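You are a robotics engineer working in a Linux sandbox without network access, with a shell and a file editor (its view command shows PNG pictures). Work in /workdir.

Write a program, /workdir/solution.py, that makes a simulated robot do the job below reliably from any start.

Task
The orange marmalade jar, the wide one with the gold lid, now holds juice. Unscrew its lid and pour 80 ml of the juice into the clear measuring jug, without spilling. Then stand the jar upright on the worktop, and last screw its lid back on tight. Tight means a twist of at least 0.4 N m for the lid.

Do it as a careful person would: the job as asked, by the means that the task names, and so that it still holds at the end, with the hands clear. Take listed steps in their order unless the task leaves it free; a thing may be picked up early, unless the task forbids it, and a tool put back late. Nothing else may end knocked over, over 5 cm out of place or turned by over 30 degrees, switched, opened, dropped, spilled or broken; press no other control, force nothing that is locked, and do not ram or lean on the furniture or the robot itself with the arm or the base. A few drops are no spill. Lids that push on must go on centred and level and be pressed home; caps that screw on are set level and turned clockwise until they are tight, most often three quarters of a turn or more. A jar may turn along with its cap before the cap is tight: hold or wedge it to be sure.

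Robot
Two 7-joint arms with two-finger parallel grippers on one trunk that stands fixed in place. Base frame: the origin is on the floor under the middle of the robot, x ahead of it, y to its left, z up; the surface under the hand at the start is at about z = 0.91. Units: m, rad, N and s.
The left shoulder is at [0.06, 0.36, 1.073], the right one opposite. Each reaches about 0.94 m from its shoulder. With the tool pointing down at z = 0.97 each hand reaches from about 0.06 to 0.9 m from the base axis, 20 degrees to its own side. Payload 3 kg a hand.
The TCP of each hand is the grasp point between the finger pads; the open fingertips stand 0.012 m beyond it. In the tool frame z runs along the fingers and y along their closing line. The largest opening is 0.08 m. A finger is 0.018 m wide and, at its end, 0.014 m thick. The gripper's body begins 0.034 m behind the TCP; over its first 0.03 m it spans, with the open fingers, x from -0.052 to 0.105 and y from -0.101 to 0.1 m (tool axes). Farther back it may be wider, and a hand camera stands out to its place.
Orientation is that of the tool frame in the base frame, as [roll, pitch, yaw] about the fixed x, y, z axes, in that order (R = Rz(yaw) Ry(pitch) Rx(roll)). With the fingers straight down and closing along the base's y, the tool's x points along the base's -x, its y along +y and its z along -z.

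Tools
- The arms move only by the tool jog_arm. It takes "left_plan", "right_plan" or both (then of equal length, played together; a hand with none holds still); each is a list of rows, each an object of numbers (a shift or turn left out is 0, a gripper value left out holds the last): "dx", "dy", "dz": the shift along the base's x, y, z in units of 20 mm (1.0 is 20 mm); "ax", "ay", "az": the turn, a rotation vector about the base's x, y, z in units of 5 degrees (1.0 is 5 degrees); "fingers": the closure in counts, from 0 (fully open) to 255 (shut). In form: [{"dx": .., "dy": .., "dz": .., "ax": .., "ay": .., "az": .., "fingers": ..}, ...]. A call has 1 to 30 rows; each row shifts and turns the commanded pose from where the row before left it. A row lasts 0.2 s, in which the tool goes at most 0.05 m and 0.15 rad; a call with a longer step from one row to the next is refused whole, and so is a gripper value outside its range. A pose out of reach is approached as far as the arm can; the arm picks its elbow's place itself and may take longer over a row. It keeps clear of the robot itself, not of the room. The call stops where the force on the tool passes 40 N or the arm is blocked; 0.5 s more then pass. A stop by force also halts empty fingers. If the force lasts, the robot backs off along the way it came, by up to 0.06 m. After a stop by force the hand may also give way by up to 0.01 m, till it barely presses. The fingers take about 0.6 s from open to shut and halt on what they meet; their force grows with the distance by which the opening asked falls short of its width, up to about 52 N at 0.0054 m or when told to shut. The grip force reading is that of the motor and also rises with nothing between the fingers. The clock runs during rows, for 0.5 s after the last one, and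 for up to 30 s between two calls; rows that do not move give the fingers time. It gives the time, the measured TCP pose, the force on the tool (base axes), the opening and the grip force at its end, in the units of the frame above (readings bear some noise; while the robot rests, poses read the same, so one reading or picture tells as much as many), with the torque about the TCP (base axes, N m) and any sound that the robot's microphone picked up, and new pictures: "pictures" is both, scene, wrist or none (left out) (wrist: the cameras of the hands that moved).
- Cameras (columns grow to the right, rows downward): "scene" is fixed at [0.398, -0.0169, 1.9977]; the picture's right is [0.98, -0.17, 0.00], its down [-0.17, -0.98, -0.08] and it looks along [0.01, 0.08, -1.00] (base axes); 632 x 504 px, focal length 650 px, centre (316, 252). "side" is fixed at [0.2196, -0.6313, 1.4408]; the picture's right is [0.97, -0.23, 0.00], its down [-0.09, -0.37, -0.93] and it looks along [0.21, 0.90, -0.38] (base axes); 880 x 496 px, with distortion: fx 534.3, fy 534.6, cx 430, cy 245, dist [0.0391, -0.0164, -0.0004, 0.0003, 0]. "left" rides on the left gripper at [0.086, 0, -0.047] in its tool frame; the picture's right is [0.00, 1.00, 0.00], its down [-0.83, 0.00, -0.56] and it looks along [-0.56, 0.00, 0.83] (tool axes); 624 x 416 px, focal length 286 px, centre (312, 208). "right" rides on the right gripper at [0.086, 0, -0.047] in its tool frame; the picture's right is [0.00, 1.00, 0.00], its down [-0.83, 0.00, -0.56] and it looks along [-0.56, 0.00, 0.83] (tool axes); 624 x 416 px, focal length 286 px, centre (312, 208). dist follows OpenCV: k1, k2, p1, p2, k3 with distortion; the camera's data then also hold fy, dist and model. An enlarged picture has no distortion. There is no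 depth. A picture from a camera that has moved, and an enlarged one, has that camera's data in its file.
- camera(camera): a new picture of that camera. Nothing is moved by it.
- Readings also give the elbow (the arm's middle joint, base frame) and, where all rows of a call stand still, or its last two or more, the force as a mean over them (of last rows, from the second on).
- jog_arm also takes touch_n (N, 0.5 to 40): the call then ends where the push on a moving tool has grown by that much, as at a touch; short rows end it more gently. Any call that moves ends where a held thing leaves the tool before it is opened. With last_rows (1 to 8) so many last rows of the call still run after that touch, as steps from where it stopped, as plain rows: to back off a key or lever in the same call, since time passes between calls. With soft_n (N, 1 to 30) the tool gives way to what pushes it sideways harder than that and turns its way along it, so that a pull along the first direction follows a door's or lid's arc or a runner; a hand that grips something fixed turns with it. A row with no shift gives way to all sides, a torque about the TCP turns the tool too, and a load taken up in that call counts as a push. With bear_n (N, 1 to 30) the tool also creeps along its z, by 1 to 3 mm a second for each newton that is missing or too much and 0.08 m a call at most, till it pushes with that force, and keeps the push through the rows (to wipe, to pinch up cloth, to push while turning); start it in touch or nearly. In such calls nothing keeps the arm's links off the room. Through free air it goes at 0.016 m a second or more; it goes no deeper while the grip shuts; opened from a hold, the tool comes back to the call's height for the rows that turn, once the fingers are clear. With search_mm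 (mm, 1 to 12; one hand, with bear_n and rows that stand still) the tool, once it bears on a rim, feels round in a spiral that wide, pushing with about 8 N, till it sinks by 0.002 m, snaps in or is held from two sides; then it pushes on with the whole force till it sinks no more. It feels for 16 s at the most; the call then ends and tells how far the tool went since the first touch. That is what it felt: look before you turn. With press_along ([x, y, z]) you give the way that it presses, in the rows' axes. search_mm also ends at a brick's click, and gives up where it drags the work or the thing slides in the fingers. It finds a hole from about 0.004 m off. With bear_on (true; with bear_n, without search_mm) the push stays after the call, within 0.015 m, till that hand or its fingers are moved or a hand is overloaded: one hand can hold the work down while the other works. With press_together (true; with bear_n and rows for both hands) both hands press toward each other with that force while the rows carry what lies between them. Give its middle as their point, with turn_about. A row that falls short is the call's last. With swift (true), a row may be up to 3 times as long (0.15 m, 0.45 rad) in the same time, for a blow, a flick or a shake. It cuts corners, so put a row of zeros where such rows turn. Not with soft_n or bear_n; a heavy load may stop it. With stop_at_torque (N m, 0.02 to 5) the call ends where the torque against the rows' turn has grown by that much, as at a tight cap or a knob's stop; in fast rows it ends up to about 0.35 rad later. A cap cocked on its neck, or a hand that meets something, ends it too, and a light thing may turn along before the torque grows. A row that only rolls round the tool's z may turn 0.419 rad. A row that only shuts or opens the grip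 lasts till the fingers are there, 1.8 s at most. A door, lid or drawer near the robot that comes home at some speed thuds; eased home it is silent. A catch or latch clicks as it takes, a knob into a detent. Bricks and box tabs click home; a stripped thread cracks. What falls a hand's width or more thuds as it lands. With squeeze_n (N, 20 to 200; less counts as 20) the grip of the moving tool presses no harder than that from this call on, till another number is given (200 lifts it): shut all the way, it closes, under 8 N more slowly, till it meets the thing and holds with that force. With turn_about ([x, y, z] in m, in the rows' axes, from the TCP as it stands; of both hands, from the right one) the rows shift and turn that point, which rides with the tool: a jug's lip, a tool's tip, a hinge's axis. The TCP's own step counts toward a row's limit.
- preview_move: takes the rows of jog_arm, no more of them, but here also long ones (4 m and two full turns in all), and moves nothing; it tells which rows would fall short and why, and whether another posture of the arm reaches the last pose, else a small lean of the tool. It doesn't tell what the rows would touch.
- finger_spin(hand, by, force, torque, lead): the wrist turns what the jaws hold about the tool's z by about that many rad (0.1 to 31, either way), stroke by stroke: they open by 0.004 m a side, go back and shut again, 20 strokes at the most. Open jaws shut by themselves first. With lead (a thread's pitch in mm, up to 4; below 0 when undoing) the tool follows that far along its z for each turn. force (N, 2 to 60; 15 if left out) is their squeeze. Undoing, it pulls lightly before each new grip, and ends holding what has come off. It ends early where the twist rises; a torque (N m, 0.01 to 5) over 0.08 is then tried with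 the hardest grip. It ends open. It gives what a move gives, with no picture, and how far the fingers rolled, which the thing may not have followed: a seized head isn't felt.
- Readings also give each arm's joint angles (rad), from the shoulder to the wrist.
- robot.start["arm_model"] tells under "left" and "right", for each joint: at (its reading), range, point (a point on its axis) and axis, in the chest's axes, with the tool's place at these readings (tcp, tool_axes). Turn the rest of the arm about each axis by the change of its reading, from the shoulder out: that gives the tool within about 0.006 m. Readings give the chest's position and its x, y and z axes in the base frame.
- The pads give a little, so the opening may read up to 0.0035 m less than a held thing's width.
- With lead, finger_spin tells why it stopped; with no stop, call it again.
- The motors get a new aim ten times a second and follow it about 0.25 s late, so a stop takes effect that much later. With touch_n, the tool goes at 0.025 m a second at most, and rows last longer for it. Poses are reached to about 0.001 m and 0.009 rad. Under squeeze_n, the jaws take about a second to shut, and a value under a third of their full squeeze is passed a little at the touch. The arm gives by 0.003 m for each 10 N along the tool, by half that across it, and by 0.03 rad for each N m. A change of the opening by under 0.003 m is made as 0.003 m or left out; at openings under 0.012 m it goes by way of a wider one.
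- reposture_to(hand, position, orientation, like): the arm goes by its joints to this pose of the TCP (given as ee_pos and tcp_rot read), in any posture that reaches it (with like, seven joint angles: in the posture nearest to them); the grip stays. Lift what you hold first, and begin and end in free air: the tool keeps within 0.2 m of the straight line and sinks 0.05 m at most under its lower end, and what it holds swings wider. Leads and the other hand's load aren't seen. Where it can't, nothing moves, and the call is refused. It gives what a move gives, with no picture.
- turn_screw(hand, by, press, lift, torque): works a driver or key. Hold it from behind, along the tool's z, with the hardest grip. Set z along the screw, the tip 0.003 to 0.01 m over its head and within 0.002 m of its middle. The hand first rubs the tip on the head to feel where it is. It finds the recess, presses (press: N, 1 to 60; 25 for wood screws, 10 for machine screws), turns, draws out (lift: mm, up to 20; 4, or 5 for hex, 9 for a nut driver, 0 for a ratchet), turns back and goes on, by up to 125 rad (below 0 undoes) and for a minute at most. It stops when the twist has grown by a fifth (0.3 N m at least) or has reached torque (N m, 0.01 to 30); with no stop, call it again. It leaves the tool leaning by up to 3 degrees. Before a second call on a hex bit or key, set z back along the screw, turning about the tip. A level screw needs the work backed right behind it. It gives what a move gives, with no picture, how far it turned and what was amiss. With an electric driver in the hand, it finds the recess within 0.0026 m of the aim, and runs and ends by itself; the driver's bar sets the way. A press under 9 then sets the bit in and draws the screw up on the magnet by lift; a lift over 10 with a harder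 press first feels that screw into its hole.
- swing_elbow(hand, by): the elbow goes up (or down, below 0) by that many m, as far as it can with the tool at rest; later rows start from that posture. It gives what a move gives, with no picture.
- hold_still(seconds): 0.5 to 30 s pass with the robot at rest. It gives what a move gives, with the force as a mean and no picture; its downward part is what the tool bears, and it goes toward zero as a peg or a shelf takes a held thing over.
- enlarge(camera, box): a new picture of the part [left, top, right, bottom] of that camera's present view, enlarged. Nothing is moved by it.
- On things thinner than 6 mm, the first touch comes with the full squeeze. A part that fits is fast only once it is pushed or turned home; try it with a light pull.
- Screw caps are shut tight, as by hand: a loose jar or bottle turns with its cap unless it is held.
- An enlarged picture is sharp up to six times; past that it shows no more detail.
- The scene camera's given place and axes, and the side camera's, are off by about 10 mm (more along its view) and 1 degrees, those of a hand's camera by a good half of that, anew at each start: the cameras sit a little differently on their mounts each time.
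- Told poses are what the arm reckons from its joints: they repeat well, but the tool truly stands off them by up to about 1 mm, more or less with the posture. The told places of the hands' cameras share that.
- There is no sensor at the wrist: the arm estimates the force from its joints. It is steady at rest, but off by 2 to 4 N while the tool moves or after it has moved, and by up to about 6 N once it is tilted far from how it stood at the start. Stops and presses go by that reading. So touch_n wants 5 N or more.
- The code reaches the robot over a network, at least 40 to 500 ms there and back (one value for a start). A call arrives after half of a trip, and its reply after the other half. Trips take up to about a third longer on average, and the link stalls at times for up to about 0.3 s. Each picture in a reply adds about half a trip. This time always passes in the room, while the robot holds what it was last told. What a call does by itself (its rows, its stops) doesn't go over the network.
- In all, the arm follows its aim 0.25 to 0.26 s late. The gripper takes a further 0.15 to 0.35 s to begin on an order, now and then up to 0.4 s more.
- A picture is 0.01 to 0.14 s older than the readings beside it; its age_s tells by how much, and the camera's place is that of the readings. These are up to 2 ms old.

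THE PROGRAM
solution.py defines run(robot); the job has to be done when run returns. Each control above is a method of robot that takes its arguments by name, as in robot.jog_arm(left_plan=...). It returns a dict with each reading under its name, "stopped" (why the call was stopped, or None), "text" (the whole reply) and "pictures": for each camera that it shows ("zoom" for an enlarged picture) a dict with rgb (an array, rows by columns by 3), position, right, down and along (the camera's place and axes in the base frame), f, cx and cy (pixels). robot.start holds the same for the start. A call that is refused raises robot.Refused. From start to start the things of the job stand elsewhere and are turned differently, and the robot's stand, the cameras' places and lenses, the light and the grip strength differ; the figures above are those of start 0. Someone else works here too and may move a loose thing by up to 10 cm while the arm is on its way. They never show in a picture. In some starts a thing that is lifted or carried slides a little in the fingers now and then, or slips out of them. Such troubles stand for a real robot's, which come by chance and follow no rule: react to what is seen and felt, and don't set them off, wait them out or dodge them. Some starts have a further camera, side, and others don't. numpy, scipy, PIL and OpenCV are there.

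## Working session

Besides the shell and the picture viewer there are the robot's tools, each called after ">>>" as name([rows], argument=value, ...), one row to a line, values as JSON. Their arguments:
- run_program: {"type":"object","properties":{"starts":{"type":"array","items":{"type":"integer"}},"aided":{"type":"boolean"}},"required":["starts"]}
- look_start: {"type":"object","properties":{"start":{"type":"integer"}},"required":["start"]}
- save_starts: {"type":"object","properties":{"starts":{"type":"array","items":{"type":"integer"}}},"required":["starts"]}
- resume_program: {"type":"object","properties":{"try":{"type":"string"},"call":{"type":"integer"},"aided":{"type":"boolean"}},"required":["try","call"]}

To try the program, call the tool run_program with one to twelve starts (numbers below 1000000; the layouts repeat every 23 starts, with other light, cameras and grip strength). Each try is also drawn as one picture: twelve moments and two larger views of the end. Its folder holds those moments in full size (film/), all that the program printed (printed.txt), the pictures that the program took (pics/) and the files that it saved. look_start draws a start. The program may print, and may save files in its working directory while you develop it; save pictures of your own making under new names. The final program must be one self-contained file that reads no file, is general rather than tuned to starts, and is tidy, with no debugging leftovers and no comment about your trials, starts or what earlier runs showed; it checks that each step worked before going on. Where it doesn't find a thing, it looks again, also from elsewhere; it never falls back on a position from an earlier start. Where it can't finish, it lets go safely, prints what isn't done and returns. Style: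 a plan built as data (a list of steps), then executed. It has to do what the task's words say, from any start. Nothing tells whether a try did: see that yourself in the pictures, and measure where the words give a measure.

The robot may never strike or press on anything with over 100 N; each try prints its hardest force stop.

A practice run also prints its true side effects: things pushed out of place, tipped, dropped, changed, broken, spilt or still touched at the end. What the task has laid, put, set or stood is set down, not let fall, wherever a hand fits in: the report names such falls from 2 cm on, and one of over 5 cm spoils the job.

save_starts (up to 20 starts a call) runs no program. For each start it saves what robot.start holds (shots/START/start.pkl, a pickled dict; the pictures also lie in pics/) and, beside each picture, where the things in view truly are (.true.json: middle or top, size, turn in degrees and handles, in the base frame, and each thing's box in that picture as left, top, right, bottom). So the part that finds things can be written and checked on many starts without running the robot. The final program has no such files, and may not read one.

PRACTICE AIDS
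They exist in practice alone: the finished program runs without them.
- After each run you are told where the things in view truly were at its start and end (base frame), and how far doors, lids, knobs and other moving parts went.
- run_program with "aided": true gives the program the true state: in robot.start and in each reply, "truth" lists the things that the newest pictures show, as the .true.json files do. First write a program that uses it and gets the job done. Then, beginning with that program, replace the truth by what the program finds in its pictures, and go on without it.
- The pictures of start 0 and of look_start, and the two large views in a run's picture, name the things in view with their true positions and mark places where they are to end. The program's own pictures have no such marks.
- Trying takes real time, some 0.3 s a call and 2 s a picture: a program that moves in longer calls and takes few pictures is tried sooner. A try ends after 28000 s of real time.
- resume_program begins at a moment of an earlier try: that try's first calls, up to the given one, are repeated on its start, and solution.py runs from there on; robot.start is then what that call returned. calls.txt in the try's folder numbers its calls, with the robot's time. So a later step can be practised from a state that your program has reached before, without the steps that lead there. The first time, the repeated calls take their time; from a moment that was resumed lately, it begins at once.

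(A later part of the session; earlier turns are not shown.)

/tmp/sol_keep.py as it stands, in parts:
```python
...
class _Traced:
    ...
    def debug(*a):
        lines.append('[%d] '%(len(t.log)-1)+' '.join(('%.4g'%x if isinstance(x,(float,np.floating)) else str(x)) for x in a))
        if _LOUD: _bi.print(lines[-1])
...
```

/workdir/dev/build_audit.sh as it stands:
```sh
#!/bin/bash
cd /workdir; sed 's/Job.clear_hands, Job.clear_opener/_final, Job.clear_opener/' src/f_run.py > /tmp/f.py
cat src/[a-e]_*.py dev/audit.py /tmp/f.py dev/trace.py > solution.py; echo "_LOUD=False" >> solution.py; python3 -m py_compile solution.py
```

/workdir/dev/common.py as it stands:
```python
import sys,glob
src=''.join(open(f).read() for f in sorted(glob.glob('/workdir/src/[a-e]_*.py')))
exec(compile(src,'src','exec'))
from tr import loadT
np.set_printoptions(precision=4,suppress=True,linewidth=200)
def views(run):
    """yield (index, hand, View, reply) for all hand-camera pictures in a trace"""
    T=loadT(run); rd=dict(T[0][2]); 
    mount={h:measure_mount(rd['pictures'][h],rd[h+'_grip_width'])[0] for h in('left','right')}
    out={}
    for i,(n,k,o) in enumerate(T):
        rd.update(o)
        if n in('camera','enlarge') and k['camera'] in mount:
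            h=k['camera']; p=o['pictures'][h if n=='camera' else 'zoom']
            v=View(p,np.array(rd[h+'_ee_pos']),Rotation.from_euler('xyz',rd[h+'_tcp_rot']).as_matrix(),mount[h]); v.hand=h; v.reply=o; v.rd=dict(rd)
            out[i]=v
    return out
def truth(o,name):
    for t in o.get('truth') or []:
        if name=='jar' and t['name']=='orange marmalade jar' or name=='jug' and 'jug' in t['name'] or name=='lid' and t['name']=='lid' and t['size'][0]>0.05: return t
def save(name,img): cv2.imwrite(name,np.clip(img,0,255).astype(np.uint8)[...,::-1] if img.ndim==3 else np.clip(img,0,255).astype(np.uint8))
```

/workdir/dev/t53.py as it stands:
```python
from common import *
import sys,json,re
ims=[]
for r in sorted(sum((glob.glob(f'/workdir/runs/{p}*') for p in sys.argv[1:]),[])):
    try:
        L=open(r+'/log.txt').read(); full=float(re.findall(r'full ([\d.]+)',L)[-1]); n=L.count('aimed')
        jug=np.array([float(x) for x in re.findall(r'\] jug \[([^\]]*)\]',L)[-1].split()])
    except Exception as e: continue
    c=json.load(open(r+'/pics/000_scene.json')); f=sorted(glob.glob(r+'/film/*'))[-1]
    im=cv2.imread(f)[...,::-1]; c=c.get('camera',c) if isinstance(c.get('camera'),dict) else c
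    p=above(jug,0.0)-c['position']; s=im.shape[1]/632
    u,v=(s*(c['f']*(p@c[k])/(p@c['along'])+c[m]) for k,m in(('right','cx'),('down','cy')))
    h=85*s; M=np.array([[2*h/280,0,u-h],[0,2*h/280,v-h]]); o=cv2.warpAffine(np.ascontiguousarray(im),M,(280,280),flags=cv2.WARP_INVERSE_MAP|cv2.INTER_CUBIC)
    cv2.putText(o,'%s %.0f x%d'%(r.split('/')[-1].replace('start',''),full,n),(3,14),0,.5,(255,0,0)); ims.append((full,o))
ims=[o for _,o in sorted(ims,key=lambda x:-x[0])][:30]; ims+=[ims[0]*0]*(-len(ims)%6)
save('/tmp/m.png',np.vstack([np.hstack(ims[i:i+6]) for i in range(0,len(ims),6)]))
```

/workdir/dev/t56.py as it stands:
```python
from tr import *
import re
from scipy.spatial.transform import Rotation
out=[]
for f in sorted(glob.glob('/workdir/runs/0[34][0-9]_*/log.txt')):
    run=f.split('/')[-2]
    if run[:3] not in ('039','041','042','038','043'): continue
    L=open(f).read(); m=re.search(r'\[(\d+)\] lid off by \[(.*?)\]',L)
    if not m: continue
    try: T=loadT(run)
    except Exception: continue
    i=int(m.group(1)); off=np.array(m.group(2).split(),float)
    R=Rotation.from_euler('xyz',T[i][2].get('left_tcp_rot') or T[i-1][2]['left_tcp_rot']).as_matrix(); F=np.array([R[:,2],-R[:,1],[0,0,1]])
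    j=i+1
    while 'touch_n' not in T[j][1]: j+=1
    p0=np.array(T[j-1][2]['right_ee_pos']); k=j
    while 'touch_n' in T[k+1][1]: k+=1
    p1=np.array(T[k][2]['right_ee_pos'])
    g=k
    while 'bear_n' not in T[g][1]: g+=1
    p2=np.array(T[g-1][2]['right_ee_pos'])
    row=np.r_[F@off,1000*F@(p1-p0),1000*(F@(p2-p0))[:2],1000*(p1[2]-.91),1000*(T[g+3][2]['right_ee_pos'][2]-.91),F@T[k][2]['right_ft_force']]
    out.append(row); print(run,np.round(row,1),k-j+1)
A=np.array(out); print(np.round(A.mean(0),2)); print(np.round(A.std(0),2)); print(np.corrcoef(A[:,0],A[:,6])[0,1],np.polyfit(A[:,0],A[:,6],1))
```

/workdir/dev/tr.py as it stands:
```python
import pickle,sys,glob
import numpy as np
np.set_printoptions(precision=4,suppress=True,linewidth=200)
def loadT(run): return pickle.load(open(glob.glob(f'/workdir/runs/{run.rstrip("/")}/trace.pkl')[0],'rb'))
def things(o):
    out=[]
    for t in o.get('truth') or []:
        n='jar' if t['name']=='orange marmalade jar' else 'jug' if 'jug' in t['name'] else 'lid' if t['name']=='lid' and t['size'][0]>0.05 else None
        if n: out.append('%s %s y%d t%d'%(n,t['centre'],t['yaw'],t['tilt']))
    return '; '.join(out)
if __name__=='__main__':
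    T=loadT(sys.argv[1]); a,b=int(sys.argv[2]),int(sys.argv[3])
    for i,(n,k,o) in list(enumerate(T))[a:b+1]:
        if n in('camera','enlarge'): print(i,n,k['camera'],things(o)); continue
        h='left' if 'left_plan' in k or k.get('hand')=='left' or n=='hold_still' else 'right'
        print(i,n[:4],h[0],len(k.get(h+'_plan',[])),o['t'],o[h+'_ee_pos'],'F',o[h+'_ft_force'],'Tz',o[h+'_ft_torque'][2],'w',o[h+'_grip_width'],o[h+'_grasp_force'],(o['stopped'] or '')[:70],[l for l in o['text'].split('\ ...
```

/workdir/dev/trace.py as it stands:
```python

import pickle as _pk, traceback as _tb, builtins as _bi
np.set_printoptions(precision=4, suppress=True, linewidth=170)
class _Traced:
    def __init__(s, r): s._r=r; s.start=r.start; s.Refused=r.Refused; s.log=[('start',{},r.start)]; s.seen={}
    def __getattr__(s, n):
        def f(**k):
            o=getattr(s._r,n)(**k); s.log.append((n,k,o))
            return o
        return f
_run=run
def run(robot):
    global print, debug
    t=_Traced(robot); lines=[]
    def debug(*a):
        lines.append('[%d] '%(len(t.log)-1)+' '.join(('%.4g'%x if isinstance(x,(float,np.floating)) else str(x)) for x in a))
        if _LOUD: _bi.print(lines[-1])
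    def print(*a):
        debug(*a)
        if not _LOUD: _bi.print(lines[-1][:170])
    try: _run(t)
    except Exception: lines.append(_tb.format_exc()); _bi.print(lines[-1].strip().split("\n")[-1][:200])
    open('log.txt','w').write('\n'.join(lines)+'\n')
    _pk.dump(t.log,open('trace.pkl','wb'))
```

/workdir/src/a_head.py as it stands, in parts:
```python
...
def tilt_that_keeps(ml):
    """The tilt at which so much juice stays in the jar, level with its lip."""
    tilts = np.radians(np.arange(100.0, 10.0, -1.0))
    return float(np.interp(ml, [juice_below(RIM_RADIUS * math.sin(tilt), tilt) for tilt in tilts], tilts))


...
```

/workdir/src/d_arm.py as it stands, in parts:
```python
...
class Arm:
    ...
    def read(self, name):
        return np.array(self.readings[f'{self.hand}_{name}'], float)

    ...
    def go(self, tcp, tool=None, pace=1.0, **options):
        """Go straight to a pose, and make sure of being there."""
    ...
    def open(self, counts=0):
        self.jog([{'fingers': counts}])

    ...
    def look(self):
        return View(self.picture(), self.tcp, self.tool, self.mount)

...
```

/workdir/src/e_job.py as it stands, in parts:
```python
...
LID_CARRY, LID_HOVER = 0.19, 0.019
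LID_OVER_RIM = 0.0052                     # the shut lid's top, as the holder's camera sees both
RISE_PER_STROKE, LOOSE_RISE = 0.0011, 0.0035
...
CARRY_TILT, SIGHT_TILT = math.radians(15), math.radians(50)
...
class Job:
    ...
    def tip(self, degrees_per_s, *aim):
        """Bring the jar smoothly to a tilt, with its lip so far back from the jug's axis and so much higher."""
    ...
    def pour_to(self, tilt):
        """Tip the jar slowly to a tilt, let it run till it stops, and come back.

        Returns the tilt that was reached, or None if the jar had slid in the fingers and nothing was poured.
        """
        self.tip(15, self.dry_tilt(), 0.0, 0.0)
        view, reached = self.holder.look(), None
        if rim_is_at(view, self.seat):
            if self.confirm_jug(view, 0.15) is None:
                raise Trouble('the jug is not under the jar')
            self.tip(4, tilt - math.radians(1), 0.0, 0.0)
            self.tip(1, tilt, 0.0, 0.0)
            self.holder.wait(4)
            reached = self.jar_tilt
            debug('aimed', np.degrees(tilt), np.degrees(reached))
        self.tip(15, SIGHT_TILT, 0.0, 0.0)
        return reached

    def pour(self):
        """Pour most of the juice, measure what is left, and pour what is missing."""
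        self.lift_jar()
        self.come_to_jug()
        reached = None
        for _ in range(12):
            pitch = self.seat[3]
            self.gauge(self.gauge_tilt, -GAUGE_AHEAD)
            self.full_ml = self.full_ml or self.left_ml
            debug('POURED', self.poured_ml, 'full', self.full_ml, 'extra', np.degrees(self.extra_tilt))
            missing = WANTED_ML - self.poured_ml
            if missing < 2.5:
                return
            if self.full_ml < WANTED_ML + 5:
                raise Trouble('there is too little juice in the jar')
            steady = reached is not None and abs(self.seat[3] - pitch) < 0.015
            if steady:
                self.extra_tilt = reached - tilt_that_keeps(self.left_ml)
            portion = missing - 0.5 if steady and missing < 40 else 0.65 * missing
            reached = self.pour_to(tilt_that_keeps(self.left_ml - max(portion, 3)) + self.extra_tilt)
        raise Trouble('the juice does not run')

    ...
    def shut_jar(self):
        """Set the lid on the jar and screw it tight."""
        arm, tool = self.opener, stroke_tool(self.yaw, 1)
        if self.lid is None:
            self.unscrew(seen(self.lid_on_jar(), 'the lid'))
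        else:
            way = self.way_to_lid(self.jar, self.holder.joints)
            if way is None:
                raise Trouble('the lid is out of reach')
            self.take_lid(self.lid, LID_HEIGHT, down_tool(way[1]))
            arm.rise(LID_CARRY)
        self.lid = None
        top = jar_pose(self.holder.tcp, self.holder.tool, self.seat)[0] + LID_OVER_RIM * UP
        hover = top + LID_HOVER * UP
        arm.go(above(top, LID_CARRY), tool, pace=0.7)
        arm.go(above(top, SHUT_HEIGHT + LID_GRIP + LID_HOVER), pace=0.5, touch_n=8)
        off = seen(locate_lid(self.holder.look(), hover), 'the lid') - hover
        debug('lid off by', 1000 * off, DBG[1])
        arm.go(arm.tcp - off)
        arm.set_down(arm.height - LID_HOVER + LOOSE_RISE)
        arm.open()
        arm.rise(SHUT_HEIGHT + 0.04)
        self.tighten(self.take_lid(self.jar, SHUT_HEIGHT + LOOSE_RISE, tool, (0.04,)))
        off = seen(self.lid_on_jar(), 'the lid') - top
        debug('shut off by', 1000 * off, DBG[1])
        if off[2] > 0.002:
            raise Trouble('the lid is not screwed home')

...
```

View /tmp/m.png

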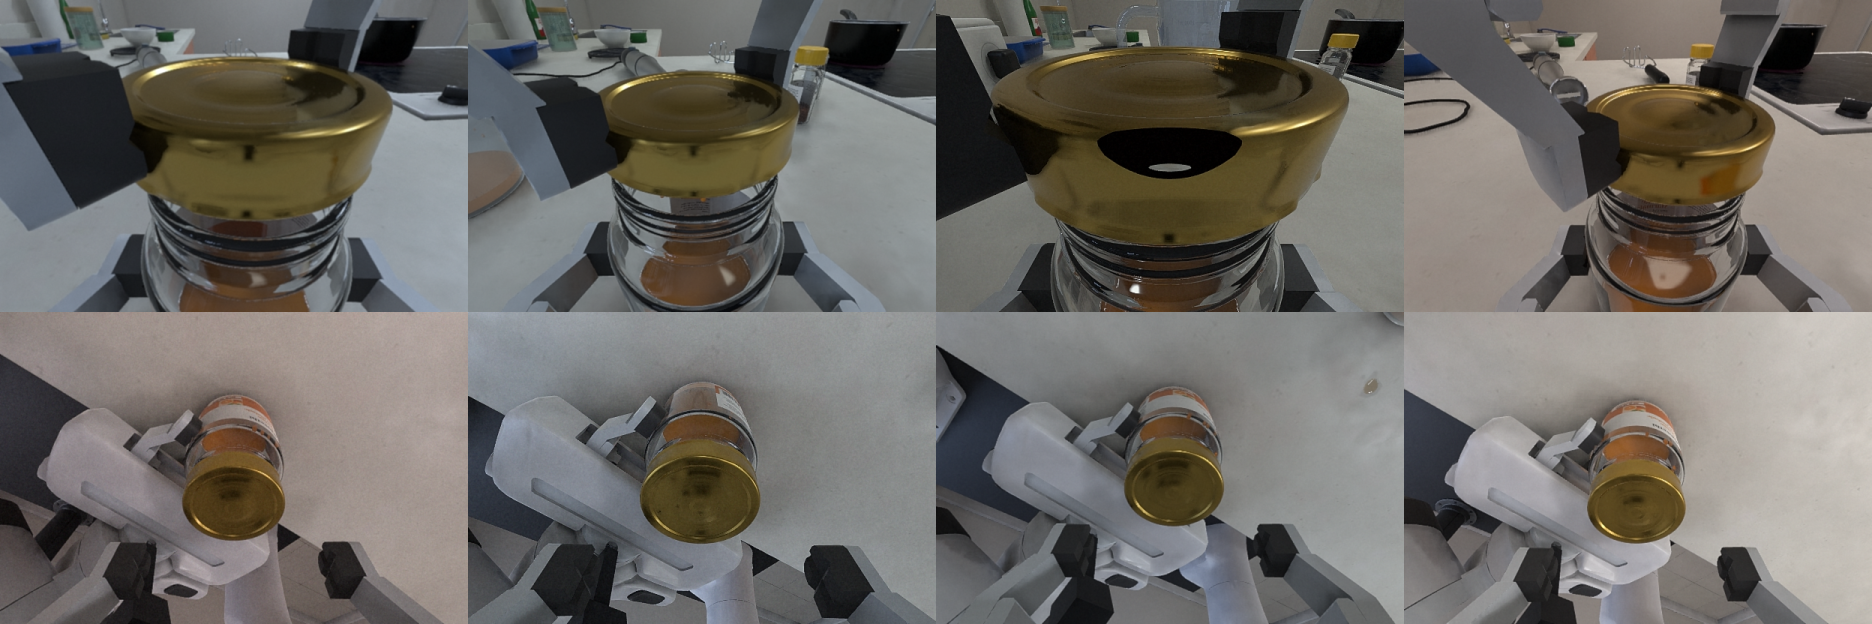

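```bash
cd /workdir; python3 - <<'E'
p='/workdir/src/e_job.py'
s=open(p).read()
def rep(a,b):
    global s
    assert s.count(a)==1,a
    s=s.replace(a,b)
rep("Returns the tilt that was reached, or None if the jar had slid in the fingers and nothing was poured.",
    "Returns how far the hand dipped, or None if the jar had slid in the fingers and nothing was poured.")
rep("""        view, reached = self.holder.look(), None
""","""        view, dip = self.holder.look(), None
""")
rep("""            reached = self.jar_tilt
            debug('aimed', np.degrees(tilt), np.degrees(reached))
        self.tip(15, SIGHT_TILT, 0.0, 0.0)
        return reached""","""            dip = self.holder.dip
            debug('aimed', np.degrees(tilt), np.degrees(self.jar_tilt))
        self.tip(15, SIGHT_TILT, 0.0, 0.0)
        return dip""")
rep("""        reached = None
        for _ in range(12):""","""        dip = None
        for _ in range(12):""")
rep("steady = reached is not None and","steady = dip is not None and")
rep("self.extra_tilt = reached - tilt_that_keeps(self.left_ml)","self.extra_tilt = dip + self.seat[3] - tilt_that_keeps(self.left_ml)")
rep("portion = missing - 0.5 if","portion = missing - 1 if")
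rep("            reached = self.pour_to(","            dip = self.pour_to(")
rep("        arm.go(arm.tcp - off)\n","        arm.go(arm.tcp - CAMERA_WEIGHT * off)\n")
rep("LID_OVER_RIM = 0.0052 ","CAMERA_WEIGHT = 0.75                      # of the camera's word on the held lid's place, against the arm's\nLID_OVER_RIM = 0.0052 ")
open(p,'w').write(s)
E
diff dev/e_job_before_aim.txt src/e_job.py; bash dev/build_audit.sh
```

```text
7a8
> CAMERA_WEIGHT = 0.75                      # of the camera's word on the held lid's place, against the arm's
343c344
<         Returns the tilt that was reached, or None if the jar had slid in the fingers and nothing was poured.
---
>         Returns how far the hand dipped, or None if the jar had slid in the fingers and nothing was poured.
346c347
<         view, reached = self.holder.look(), None
---
>         view, dip = self.holder.look(), None
353,354c354,355
<             reached = self.jar_tilt
<             debug('aimed', np.degrees(tilt), np.degrees(reached))
---
>             dip = self.holder.dip
>             debug('aimed', np.degrees(tilt), np.degrees(self.jar_tilt))
356c357
<         return reached
---
>         return dip
362,363c363,364
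<         reached = None
<         for _ in range(8):
---
>         dip = None
>         for _ in range(12):
369c370
<             if missing < 3.5:
---
>             if missing < 2.5:
373c374
<             steady = reached is not None and abs(self.seat[3] - pitch) < 0.015
---
>             steady = dip is not None and abs(self.seat[3] - pitch) < 0.015
375,377c376,378
<                 self.extra_tilt = reached - tilt_that_keeps(self.left_ml)
<             portion = missing - 1.5 if steady and missing < 40 else 0.65 * missing
<             reached = self.pour_to(tilt_that_keeps(self.left_ml - max(portion, 3)) + self.extra_tilt)
---
>                 self.extra_tilt = dip + self.seat[3] - tilt_that_keeps(self.left_ml)
>             portion = missing - 1 if steady and missing < 40 else 0.65 * missing
>             dip = self.pour_to(tilt_that_keeps(self.left_ml - max(portion, 3)) + self.extra_tilt)
431c432
<         arm.go(arm.tcp - off)
---
>         arm.go(arm.tcp - CAMERA_WEIGHT * off)
```

>>> run_program(starts=[84,85,86,87,88,89,90,91,92,93,94,95])

```text
start 84: the program ran to its end; ended at 351 s after 176 calls; force stops 0; side effects: none; picture: runs/043_start84/film.png
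truly, at the start (base frame, m): orange marmalade jar middle [0.484, 0.02, 0.961], turned -49.0 degrees; measuring jug middle [0.331, 0.339, 0.982], turned 60.0 degrees; main worktop top [0.69, 0.186, 0.91], turned 90.0 degrees; lid middle [0.484, 0.02, 1.009], turned -49.0 degrees; blender plug middle [0.58, 0.247, 0.978], turned 0.0 degrees; lid middle [0.481, -0.28, 1.004], turned 110.0 degrees; blender rotor middle [0.643, -0.046, 0.942], turned to 0.0 degrees (shut 0.0, open 360.0); spice jar middle [0.481, -0.28, 0.96], turned 110.0 degrees
truly, at the end (base frame, m): orange marmalade jar middle [0.486, 0.019, 0.961], turned -48.0 degrees; measuring jug middle [0.331, 0.339, 0.982], turned 60.0 degrees; main worktop top [0.69, 0.186, 0.91], turned 90.0 degrees; lid middle [0.486, 0.019, 1.01], turned -54.0 degrees; blender plug middle [0.58, 0.247, 0.978], turned 0.0 degrees; blender rotor middle [0.643, -0.046, 0.942], turned to 0.0 degrees (shut 0.0, open 360.0)
truly, parts that move: blender rotor turns from 0 (shut) to 360 (open) degrees: 0 at the start, 0 to 0 on the way, 0 at the end; front right burner knob turns from 0 (shut) to 245 (open) degrees: 230 at the start, 230 to 230 on the way, 230 at the end; back right burner knob turns from 0 (shut) to 245 (open) degrees: 0 at the start, 0 to 0 on the way, 0 at the end; blender button slides from 0 (shut) to 3 (open) mm: -0 at the start, -0 to -0 on the way, -0 at the end; dial turns from 0 (shut) to 355 (open) degrees: 0 at the start, 0 to 0 on the way, 0 at the end
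[176] Done: 80 ml poured, and the jar is shut.

start 85: the program ran to its end; ended at 367 s after 187 calls; force stops 0; side effects: none; picture: runs/043_start85/film.png
truly, at the start (base frame, m): orange marmalade jar middle [0.384, -0.036, 0.961], turned 2.0 degrees; measuring jug middle [0.49, 0.178, 0.982], turned -180.0 degrees; main worktop top [0.74, 0.186, 0.91], turned 90.0 degrees; lid middle [0.615, -0.218, 1.004], turned 110.0 degrees; lid middle [0.384, -0.036, 1.009], turned 2.0 degrees; spice jar middle [0.615, -0.218, 0.96], turned 110.0 degrees; blender plug middle [0.63, 0.247, 0.978], turned 0.0 degrees; blender rotor middle [0.693, -0.046, 0.942], turned to 0.0 degrees (shut 0.0, open 360.0); salt shaker middle [0.7, -0.288, 0.954], turned 90.0 degrees
truly, at the end (base frame, m): orange marmalade jar middle [0.385, -0.037, 0.961], turned 7.0 degrees; measuring jug middle [0.49, 0.178, 0.982], turned -180.0 degrees; main worktop top [0.74, 0.186, 0.91], turned 90.0 degrees; lid middle [0.385, -0.037, 1.01], turned 107.0 degrees; blender plug middle [0.63, 0.247, 0.978], turned 0.0 degrees
truly, parts that move: blender rotor turns from 0 (shut) to 360 (open) degrees: 0 at the start, 0 to 0 on the way, 0 at the end; front right burner knob turns from 0 (shut) to 245 (open) degrees: 230 at the start, 230 to 230 on the way, 230 at the end
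[187] Done: 79 ml poured, and the jar is shut.

start 86: the program ran to its end; ended at 418 s after 204 calls; force stops 0; side effects: none; picture: runs/043_start86/film.png
truly, at the start (base frame, m): orange marmalade jar middle [0.494, 0.095, 0.961], turned -141.0 degrees; measuring jug middle [0.351, 0.343, 0.982], turned -67.0 degrees; main worktop top [0.69, 0.186, 0.91], turned 90.0 degrees; lid middle [0.494, 0.095, 1.009], turned -142.0 degrees; lid middle [0.565, -0.161, 1.004], turned 110.0 degrees; blender plug middle [0.58, 0.247, 0.978], turned 0.0 degrees; dial middle [0.57, 0.63, 0.958], turned to 0.0 degrees (shut 0.0, open 355.0)
truly, at the end (base frame, m): orange marmalade jar middle [0.452, 0.03, 0.961], turned -132.0 degrees; measuring jug middle [0.351, 0.343, 0.982], turned -67.0 degrees; main worktop top [0.69, 0.186, 0.91], turned 90.0 degrees; lid middle [0.452, 0.03, 1.01], turned -49.0 degrees; blender plug middle [0.58, 0.247, 0.978], turned 0.0 degrees
truly, parts that move: dial turns from 0 (shut) to 355 (open) degrees: 0 at the start, 0 to 0 on the way, 0 at the end; blender rotor turns from 0 (shut) to 360 (open) degrees: 0 at the start, 0 to 0 on the way, 0 at the end; front right burner knob turns from 0 (shut) to 245 (open) degrees: 230 at the start, 230 to 230 on the way, 230 at the end
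[204] Done: 80 ml poured, and the jar is shut.

start 87: the program ran to its end; ended at 370 s after 194 calls; force stops 0; side effects: none; picture: runs/043_start87/film.png
truly, at the start (base frame, m): orange marmalade jar middle [0.329, -0.02, 0.961], turned -61.0 degrees; measuring jug middle [0.352, 0.158, 0.982], turned -23.0 degrees; main worktop top [0.74, 0.136, 0.91], turned 90.0 degrees; blender plug middle [0.63, 0.197, 0.978], turned 0.0 degrees; lid middle [0.329, -0.02, 1.009], turned -61.0 degrees; lid middle [0.615, -0.249, 1.004], turned 110.0 degrees; dial middle [0.62, 0.58, 0.958], turned to 0.0 degrees (shut 0.0, open 355.0)
truly, at the end (base frame, m): orange marmalade jar middle [0.362, -0.091, 0.961], turned -53.0 degrees; measuring jug middle [0.352, 0.158, 0.982], turned -23.0 degrees; main worktop top [0.74, 0.136, 0.91], turned 90.0 degrees; lid middle [0.362, -0.091, 1.009], turned -52.0 degrees; blender plug middle [0.63, 0.197, 0.978], turned 0.0 degrees; blender rotor middle [0.693, -0.096, 0.942], turned to 0.0 degrees (shut 0.0, open 360.0); lid middle [0.615, -0.249, 1.004], turned 110.0 degrees; spice jar middle [0.615, -0.249, 0.96], turned 110.0 degrees
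truly, parts that move: dial turns from 0 (shut) to 355 (open) degrees: 0 at the start, 0 to 0 on the way, 0 at the end; blender rotor turns from 0 (shut) to 360 (open) degrees: 0 at the start, 0 to 0 on the way, 0 at the end; front right burner knob turns from 0 (shut) to 245 (open) degrees: 230 at the start, 230 to 230 on the way, 230 at the end
[194] Done: 79 ml poured, and the jar is shut.

start 88: the program ran to its end; ended at 427 s after 218 calls; force stops 0; side effects: none; picture: runs/043_start88/film.png
truly, at the start (base frame, m): orange marmalade jar middle [0.278, -0.133, 0.961], turned 68.0 degrees; measuring jug middle [0.393, 0.102, 0.982], turned -137.0 degrees; main worktop top [0.69, -0.014, 0.91], turned 90.0 degrees; blender plug middle [0.58, 0.047, 0.978], turned 0.0 degrees; lid middle [0.496, -0.48, 1.004], turned 110.0 degrees; lid middle [0.278, -0.133, 1.009], turned 68.0 degrees; spice jar middle [0.496, -0.48, 0.96], turned 110.0 degrees; blender rotor middle [0.643, -0.246, 0.942], turned to 0.0 degrees (shut 0.0, open 360.0)
truly, at the end (base frame, m): orange marmalade jar middle [0.3, -0.119, 0.961], turned 69.0 degrees; measuring jug middle [0.393, 0.102, 0.982], turned -137.0 degrees; main worktop top [0.69, -0.014, 0.91], turned 90.0 degrees; lid middle [0.3, -0.119, 1.009], turned 157.0 degrees; blender plug middle [0.58, 0.047, 0.978], turned 0.0 degrees
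truly, parts that move: blender rotor turns from 0 (shut) to 360 (open) degrees: 0 at the start, 0 to 0 on the way, 0 at the end; dial turns from 0 (shut) to 355 (open) degrees: 0 at the start, 0 to 0 on the way, 0 at the end
[218] Done: 84 ml poured, and the jar is shut.

start 89: the program ran to its end; ended at 413 s after 201 calls; force stops 0; side effects: none; picture: runs/043_start89/film.png
truly, at the start (base frame, m): orange marmalade jar middle [0.28, 0.031, 0.961], turned -65.0 degrees; measuring jug middle [0.403, 0.379, 0.982], turned 15.0 degrees; main worktop top [0.69, 0.186, 0.91], turned 90.0 degrees; lid middle [0.28, 0.031, 1.009], turned -65.0 degrees; lid middle [0.565, -0.243, 1.004], turned 110.0 degrees
truly, at the end (base frame, m): orange marmalade jar middle [0.298, 0.032, 0.961], turned -72.0 degrees; measuring jug middle [0.403, 0.379, 0.982], turned 15.0 degrees; main worktop top [0.69, 0.186, 0.91], turned 90.0 degrees; lid middle [0.298, 0.032, 1.009], turned 18.0 degrees; blender plug middle [0.58, 0.247, 0.978], turned 0.0 degrees
truly, parts that move: blender rotor turns from 0 (shut) to 360 (open) degrees: 0 at the start, 0 to 0 on the way, 0 at the end; front right burner knob turns from 0 (shut) to 245 (open) degrees: 230 at the start, 230 to 230 on the way, 230 at the end; back right burner knob turns from 0 (shut) to 245 (open) degrees: 0 at the start, 0 to 0 on the way, 0 at the end; dial turns from 0 (shut) to 355 (open) degrees: 0 at the start, 0 to 0 on the way, 0 at the end
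[201] Done: 78 ml poured, and the jar is shut.

start 90: the program ran to its end; ended at 397 s after 203 calls; force stops 0; side effects: none; picture: runs/043_start90/film.png
truly, at the start (base frame, m): orange marmalade jar middle [0.282, -0.005, 0.961], turned 108.0 degrees; measuring jug middle [0.52, -0.053, 0.982], turned 97.0 degrees; main worktop top [0.69, 0.136, 0.91], turned 90.0 degrees; blender plug middle [0.58, 0.197, 0.978], turned 0.0 degrees; lid middle [0.633, -0.33, 1.004], turned 110.0 degrees; lid middle [0.282, -0.005, 1.009], turned 108.0 degrees; spice jar middle [0.633, -0.33, 0.96], turned 110.0 degrees; blender rotor middle [0.643, -0.096, 0.942], turned to 0.0 degrees (shut 0.0, open 360.0)
truly, at the end (base frame, m): orange marmalade jar middle [0.299, -0.119, 0.961], turned 107.0 degrees; measuring jug middle [0.52, -0.053, 0.982], turned 97.0 degrees; main worktop top [0.69, 0.136, 0.91], turned 90.0 degrees; lid middle [0.299, -0.119, 1.009], turned -122.0 degrees; blender plug middle [0.58, 0.197, 0.978], turned 0.0 degrees; blender rotor middle [0.643, -0.096, 0.942], turned to 0.0 degrees (shut 0.0, open 360.0)
truly, parts that move: blender rotor turns from 0 (shut) to 360 (open) degrees: 0 at the start, 0 to 0 on the way, 0 at the end; front right burner knob turns from 0 (shut) to 245 (open) degrees: 230 at the start, 230 to 230 on the way, 230 at the end; back right burner knob turns from 0 (shut) to 245 (open) degrees: 0 at the start, 0 to 0 on the way, 0 at the end
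[203] Done: 84 ml poured, and the jar is shut.

start 91: the program ran to its end; ended at 374 s after 197 calls; force stops 0; side effects: none; picture: runs/043_start91/film.png
truly, at the start (base frame, m): orange marmalade jar middle [0.445, -0.192, 0.961], turned -127.0 degrees; measuring jug middle [0.368, 0.044, 0.982], turned 160.0 degrees; main worktop top [0.69, 0.136, 0.91], turned 90.0 degrees; lid middle [0.445, -0.192, 1.009], turned -127.0 degrees; lid middle [0.518, -0.33, 1.004], turned 110.0 degrees; spice jar middle [0.518, -0.33, 0.96], turned 110.0 degrees; salt shaker middle [0.603, -0.4, 0.954], turned 90.0 degrees; blender rotor middle [0.643, -0.096, 0.942], turned to 0.0 degrees (shut 0.0, open 360.0)
truly, at the end (base frame, m): orange marmalade jar middle [0.362, -0.206, 0.961], turned -120.0 degrees; measuring jug middle [0.368, 0.044, 0.982], turned 160.0 degrees; main worktop top [0.69, 0.136, 0.91], turned 90.0 degrees; lid middle [0.362, -0.206, 1.009], turned -129.0 degrees; blender plug middle [0.58, 0.197, 0.978], turned 0.0 degrees
truly, parts that move: blender rotor turns from 0 (shut) to 360 (open) degrees: 0 at the start, 0 to 0 on the way, 0 at the end; front right burner knob turns from 0 (shut) to 245 (open) degrees: 230 at the start, 230 to 230 on the way, 230 at the end; back right burner knob turns from 0 (shut) to 245 (open) degrees: 0 at the start, 0 to 0 on the way, 0 at the end; oven knob turns from 0 (shut) to 245 (open) degrees: 0 at the start, 0 to 0 on the way, 0 at the end
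[197] Done: 82 ml poured, and the jar is shut.

start 92: the program ran to its end; ended at 365 s after 188 calls; force stops 0; side effects: none; picture: runs/043_start92/film.png
truly, at the start (base frame, m): orange marmalade jar middle [0.412, -0.117, 0.961], turned -28.0 degrees; measuring jug middle [0.439, 0.301, 0.982], turned 135.0 degrees; main worktop top [0.74, 0.236, 0.91], turned 90.0 degrees; lid middle [0.412, -0.117, 1.009], turned -28.0 degrees; lid middle [0.615, -0.098, 1.004], turned 110.0 degrees; spice jar middle [0.615, -0.098, 0.96], turned 110.0 degrees; salt shaker middle [0.7, -0.168, 0.954], turned 90.0 degrees; blender rotor middle [0.693, 0.004, 0.942], turned to 0.0 degrees (shut 0.0, open 360.0)
truly, at the end (base frame, m): orange marmalade jar middle [0.413, -0.118, 0.961], turned -26.0 degrees; measuring jug middle [0.439, 0.301, 0.982], turned 135.0 degrees; main worktop top [0.74, 0.236, 0.91], turned 90.0 degrees; lid middle [0.413, -0.118, 1.009], turned 63.0 degrees; blender plug middle [0.63, 0.297, 0.978], turned 0.0 degrees; lid middle [0.615, -0.098, 1.004], turned 110.0 degrees; spice jar middle [0.615, -0.098, 0.96], turned 110.0 degrees; blender rotor middle [0.693, 0.004, 0.942], turned to 0.0 degrees (shut 0.0, open 360.0)
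truly, parts that move: blender rotor turns from 0 (shut) to 360 (open) degrees: 0 at the start, 0 to 0 on the way, 0 at the end; front right burner knob turns from 0 (shut) to 245 (open) degrees: 230 at the start, 230 to 230 on the way, 230 at the end; back right burner knob turns from 0 (shut) to 245 (open) degrees: 0 at the start, 0 to 0 on the way, 0 at the end
[188] Done: 79 ml poured, and the jar is shut.

start 93: the program ran to its end; ended at 419 s after 196 calls; force stops 0; side effects: none; picture: runs/043_start93/film.png
truly, at the start (base frame, m): orange marmalade jar middle [0.511, 0.06, 0.961], turned -52.0 degrees; measuring jug middle [0.346, 0.383, 0.982], turned -62.0 degrees; main worktop top [0.69, 0.236, 0.91], turned 90.0 degrees; lid middle [0.511, 0.06, 1.009], turned -52.0 degrees; lid middle [0.565, -0.089, 1.004], turned 110.0 degrees
truly, at the end (base frame, m): orange marmalade jar middle [0.451, 0.06, 0.961], turned -51.0 degrees; measuring jug middle [0.346, 0.383, 0.982], turned -62.0 degrees; main worktop top [0.69, 0.236, 0.91], turned 90.0 degrees; lid middle [0.451, 0.06, 1.01], turned -49.0 degrees; blender plug middle [0.58, 0.297, 0.978], turned 0.0 degrees
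truly, parts that move: blender rotor turns from 0 (shut) to 360 (open) degrees: 0 at the start, 0 to 0 on the way, 0 at the end; blender button slides from 0 (shut) to 3 (open) mm: -0 at the start, -0 to -0 on the way, -0 at the end; dial turns from 0 (shut) to 355 (open) degrees: 0 at the start, 0 to 0 on the way, 0 at the end; front right burner knob turns from 0 (shut) to 245 (open) degrees: 230 at the start, 230 to 230 on the way, 230 at the end; back right burner knob turns from 0 (shut) to 245 (open) degrees: 0 at the start, 0 to 0 on the way, 0 at the end
[196] Done: 80 ml poured, and the jar is shut.

start 94: the program ran to its end; ended at 485 s after 203 calls; force stops 0; side effects: none; picture: runs/043_start94/film.png
truly, at the start (base frame, m): orange marmalade jar middle [0.29, 0.24, 0.961], turned 48.0 degrees; measuring jug middle [0.427, 0.424, 0.982], turned 83.0 degrees; main worktop top [0.69, 0.186, 0.91], turned 90.0 degrees; lid middle [0.29, 0.24, 1.009], turned 48.0 degrees
truly, at the end (base frame, m): orange marmalade jar middle [0.301, 0.03, 0.961], turned 48.0 degrees; measuring jug middle [0.427, 0.424, 0.982], turned 83.0 degrees; main worktop top [0.69, 0.186, 0.91], turned 90.0 degrees; lid middle [0.301, 0.03, 1.009], turned 136.0 degrees; blender plug middle [0.58, 0.247, 0.978], turned 0.0 degrees
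truly, parts that move: blender rotor turns from 0 (shut) to 360 (open) degrees: 0 at the start, 0 to 0 on the way, 0 at the end; dial turns from 0 (shut) to 355 (open) degrees: 0 at the start, 0 to 0 on the way, 0 at the end; front right burner knob turns from 0 (shut) to 245 (open) degrees: 230 at the start, 230 to 230 on the way, 230 at the end
[203] Done: 79 ml poured, and the jar is shut.

start 95: the program ran to its end; ended at 435 s after 189 calls; force stops 0; side effects: none; picture: runs/043_start95/film.png
truly, at the start (base frame, m): orange marmalade jar middle [0.469, -0.037, 0.961], turned 37.0 degrees; measuring jug middle [0.354, 0.324, 0.982], turned -29.0 degrees; main worktop top [0.69, 0.186, 0.91], turned 90.0 degrees; blender plug middle [0.58, 0.247, 0.978], turned 0.0 degrees; lid middle [0.469, -0.037, 1.009], turned 36.0 degrees; lid middle [0.565, -0.189, 1.004], turned 110.0 degrees
truly, at the end (base frame, m): orange marmalade jar middle [0.469, -0.037, 0.961], turned 37.0 degrees; measuring jug middle [0.354, 0.324, 0.982], turned -29.0 degrees; main worktop top [0.69, 0.186, 0.91], turned 90.0 degrees; lid middle [0.469, -0.037, 1.009], turned 123.0 degrees; blender plug middle [0.58, 0.247, 0.978], turned 0.0 degrees
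truly, parts that move: front right burner knob turns from 0 (shut) to 245 (open) degrees: 230 at the start, 230 to 230 on the way, 230 at the end; blender rotor turns from 0 (shut) to 360 (open) degrees: 0 at the start, 0 to 0 on the way, 0 at the end; dial turns from 0 (shut) to 355 (open) degrees: 0 at the start, 0 to 0 on the way, 0 at the end
[189] Done: 80 ml poured, and the jar is shut.
```

```bash
cd /workdir/dev; python3 t31.py 043 | awk '{printf "%s g%s t%.1f; ",$1,$3,$5*1.337}'; echo; python3 t56.py | grep 043_; for f in ../runs/043_*/log.txt; do echo "$(basename $(dirname $f)) $(grep -h POURED $f | awk '{printf "%s ",$3}') | twist $(grep turned $f | tail -1 | awk '{print $(NF-3)}') | $(grep -h 'shut off' $f | cut -d' ' -f5-) | $(grep -c Could $f)"; done; grep -h "POURED\|aimed\|seat" ../runs/043_start88/log.txt ../runs/043_start90/log.txt; python3 t53.py 043
```

```text
043_start84 g80.0 t79.7; 043_start85 g79.3 t78.9; 043_start86 g79.8 t78.5; 043_start87 g79.3 t76.7; 043_start88 g83.6 t83.0; 043_start89 g78.1 t74.7; 043_start90 g84.4 t82.6; 043_start91 g81.9 t77.3; 043_start92 g78.9 t78.3; 043_start93 g80.2 t77.3; 043_start94 g78.8 t78.5; 043_start95 g79.9 t78.5; 
043_start84 [  1.7  -1.9  -1.1   0.2  -0.2 -16.8   0.8  -0.2 111.7 111.5  -0.5   1.1   1.5] 1
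043_start85 [  2.5   0.1  -1.9  -0.5   0.3 -16.7  -0.5   0.1 111.9 111.    0.5   1.1  -0.6] 1
043_start86 [  1.   -1.8  -1.2   0.7   0.2 -16.7   1.4  -0.2 112.6 111.4   0.2   0.7  -0.2] 1
043_start87 [  1.2   0.1  -1.   -0.1   0.4 -16.6  -0.2   0.4 112.  111.4  -0.7   0.3   0.9] 1
043_start88 [  2.9   0.2  -0.9   0.2   0.4 -16.1   1.    0.8 112.  111.9   0.3  -0.4   0.3] 1
043_start89 [  2.6   1.   -1.6   0.   -0.8 -16.4  -0.4  -1.2 112.  111.9  -0.9  -0.4   1. ] 1
043_start90 [  2.1   0.3  -2.2  -0.2   0.1 -16.3   0.2   0.2 112.6 110.6   0.7   0.5   1. ] 1
043_start91 [  1.1  -1.2  -1.2  -0.6   0.4 -16.3  -0.6   0.1 112.1 110.9   1.    1.8   2.1] 1
043_start92 [  2.5   0.4  -0.4  -0.2  -0.3 -16.3   0.3   0.2 111.3 110.9  -0.5   0.6   1. ] 1
043_start93 [  1.3  -1.3  -1.1   0.3  -0.1 -15.5   0.3  -0.1 112.2 111.2   1.3  -1.7   3.8] 1
043_start94 [  2.5  -0.8  -1.4  -0.   -0.3 -16.3   0.2  -0.  112.1 111.4  -1.7   0.2   2.1] 1
043_start95 [  2.4  -1.6  -1.1   0.1  -0.5 -16.6   0.4  -0.4 112.  111.4  -1.6  -0.3   3.1] 1
043_start84 0 50.63 79.98  | twist 0.815 | [ 0.5543  0.4955 -0.3082] 0.7917 | 0
043_start85 0 48.94 79.26  | twist 0.84 | [0.2763 0.0208 0.0259] 0.8472 | 0
043_start86 0 49.57 75.28 79.78  | twist 0.81 | [ 0.2273 -0.4805 -0.3621] 0.7778 | 0
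043_start87 0 55.67 79.34  | twist 0.755 | [ 0.7287  0.1231 -0.2213] 0.7917 | 0
043_start88 0 51.38 75.73 76.55 83.58  | twist 0.895 | [ 0.2952  0.2928 -0.1995] 0.875 | 0
043_start89 0 55.38 78.12  | twist 1.42 | [-0.2028  0.1951 -0.3149] 0.7083 | 0
043_start90 0 50.04 84.41  | twist 0.845 | [ 0.2972  0.4957 -0.2312] 0.8194 | 0
043_start91 0 52.9 81.86  | twist 1.23 | [ 0.0937 -0.1822 -0.3859] 0.7917 | 0
043_start92 0 54.33 78.86  | twist 1.07 | [-0.0626 -0.1585 -0.1087] 0.875 | 0
043_start93 0 0.7541 55.2 80.21  | twist 0.87 | [ 0.4343  0.28   -0.0756] 0.8194 | 0
043_start94 0 50.85 78.84  | twist 0.695 | [ 0.2388  0.345  -0.1904] 0.75 | 0
043_start95 0 48.03 79.91  | twist 0.79 | [ 0.3983  0.5338 -0.4863] 0.6667 | 0
[85] seat [ 5.3224  0.2506 45.2654 11.6911]
[90] seat [ 5.387   0.311  45.4178 18.5128]
[95] seat [ 5.394   0.2883 45.3902 17.1148]
[95] POURED 0 full 131.9 extra 3
[100] aimed 80.96 80.78
[104] seat [ 5.5028  0.2919 45.2639 13.489 ]
[104] POURED 51.38 full 131.9 extra 3
[109] aimed 85.72 85.5
[113] seat [ 5.4886  0.2829 45.2788 12.0111]
[113] POURED 75.73 full 131.9 extra 2.724
[118] aimed 86.06 85.99
[122] seat [ 5.5501  0.3151 45.2029 11.1273]
[122] POURED 76.55 full 131.9 extra 3.063
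[127] aimed 86.53 86.74
[131] seat [ 5.4799  0.2747 45.2568 11.9993]
[131] POURED 83.58 full 131.9 extra 3.425
[146] seat [ 9.4561  0.2325 45.1644 10.4225]
[86] seat [ 5.0537 -0.0314 45.6907  3.0235]
[91] seat [ 5.0693 -0.0843 45.7283  3.7138]
[96] seat [ 4.9582 -0.0347 45.861   5.8807]
[96] POURED 0 full 164.8 extra 3
[101] aimed 75.45 75.44
[105] seat [ 5.1159 -0.1105 45.7902 -0.2408]
[105] POURED 50.04 full 164.8 extra 3
[110] aimed 79.89 80.3
[114] seat [ 5.1512 -0.1104 45.7511 -1.8698]
[114] POURED 84.41 full 164.8 extra 2.957
[129] seat [ 8.8602 -0.023  45.9176  3.1999]
```

View /tmp/m.png

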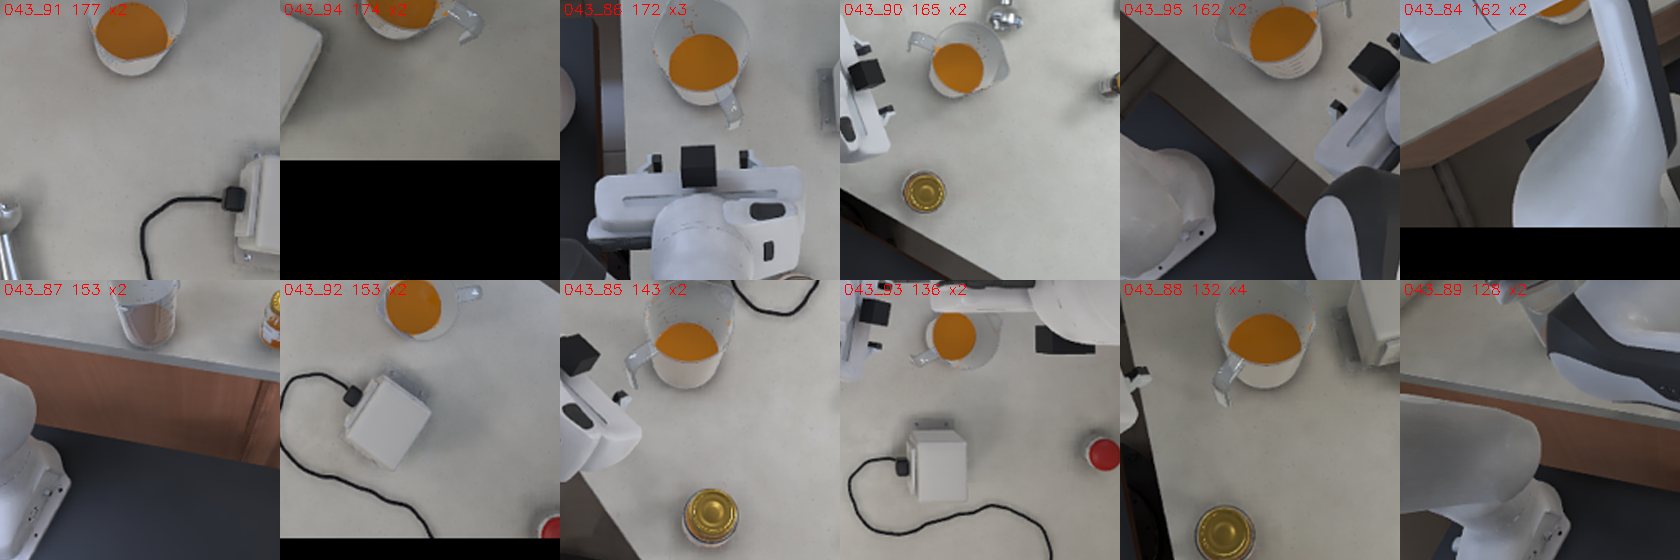

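```bash
cd /workdir; python3 dev/build_final.py; cp solution.py dev/final_v2.py; python3 -m py_compile solution.py; python3 -m pyflakes solution.py 2>&1 | head; grep -n "open(\|pickle\|truth\|start [0-9]\|trial\|earlier" solution.py | grep -v "\.open(\|def open"; grep -n "#" solution.py | grep -v "# ---" | cut -c1-150; md5sum solution.py
```

```text
unused ['_', '__init__', 'run']
long [] 1296
python3.13: No module named pyflakes
187:        def misses(trial):
188:            return ((outline(trial)[0] - edges) * normals).sum(axis=1)
190:        def cost(trial):
191:            miss, soft = misses(trial)[seen], 0.25 * reach
192:            return np.r_[np.sign(miss) * soft * np.sqrt(np.log1p((miss / soft) ** 2)), (trial - guess) / spread]
20:# Sizes of the things, in m. Heights count from the worktop.
24:LID_RINGS = ((0.0295, -0.003), (0.0303, -0.0138), (0.027, -0.0002))   # radius, and height from the lid's top
25:RIM_RADIUS, RIM_BEAD = 0.0262, 0.001     # the jar's rim is a ring of glass with a round section
27:BAND_RADIUS, BAND_DEPTH = 0.029, 0.0197  # where the glass bends out to the shoulder, under the rim
28:BORE = ((0.0, 0.013, 0.026, 0.097, 0.099), (0.0252, 0.0252, 0.035, 0.035, 0.033))   # depth under the rim, radius
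29:JUICE_RADIUS = 0.033                     # the juice's edge shows a little inside the wall
34:LEVEL = np.array([[0.0, 0.0, 1.0], [0.0, -1.0, 0.0], [1.0, 0.0, 0.0]])   # tool axes, fingers ahead, camera on top
107:WIDER_RIM = np.array([-0.00028, 0.0, 0.00052, 0.02])   # a change of seat that only widens the rim's picture
419:HOLD_HEIGHT = 0.0565                     # the holder's TCP over the worktop
420:WORK_DEPTH, POUR_DEPTH = 0.0095, 0.0055  # and short of the jar's axis: clear of the lid hand, or deep and safe
422:LID_GRIP = 0.0025                        # the lid hand's TCP over the lid's top
423:SIGHT_BACK, GAUGE_AHEAD = 0.08, 0.06     # the lip's places for seeing the jug, and the juice without it
424:STROKE = math.radians(90)                # in a longer one the lid hand would meet the holder's camera
780:SURVEYS = [([0.29, 0.27], [0.29, -0.09]), ([0.37, 0.37], [0.37, 0.0]),   # places of the left and right camera
784:CAMERA_WEIGHT = 0.75                      # of the camera's word on the held lid's place, against the arm's
785:LID_OVER_RIM = 0.0052                     # the shut lid's top, as the holder's camera sees both
787:GIVE = 0.0003                             # how far an arm yields along its tool, per N
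788:AJAR = 20                                 # finger counts that just clear the lid
789:HELD_PLAY = (0.012, 0, 0.014, 0.2)        # how far the jar may slide in the fingers
807:        self.room = self.jar = self.lid = None        # the lid has a spot only while it lies on the worktop
808:        self.yaw = self.pour_yaw = None               # of the holder
809:        self.posture = self.first_posture = None      # the holder's over the jar, and before it went there
810:        self.seat = None                              # of the jar in the holder
812:        self.extra_tilt = math.radians(3)             # what it takes to pour, beyond bringing the juice to the lip
1258:# What is to be done, how, what to do when that fails, and how many steps to go back then.
b771eb58678320d2cf4d771011a59a9a  solution.py
```

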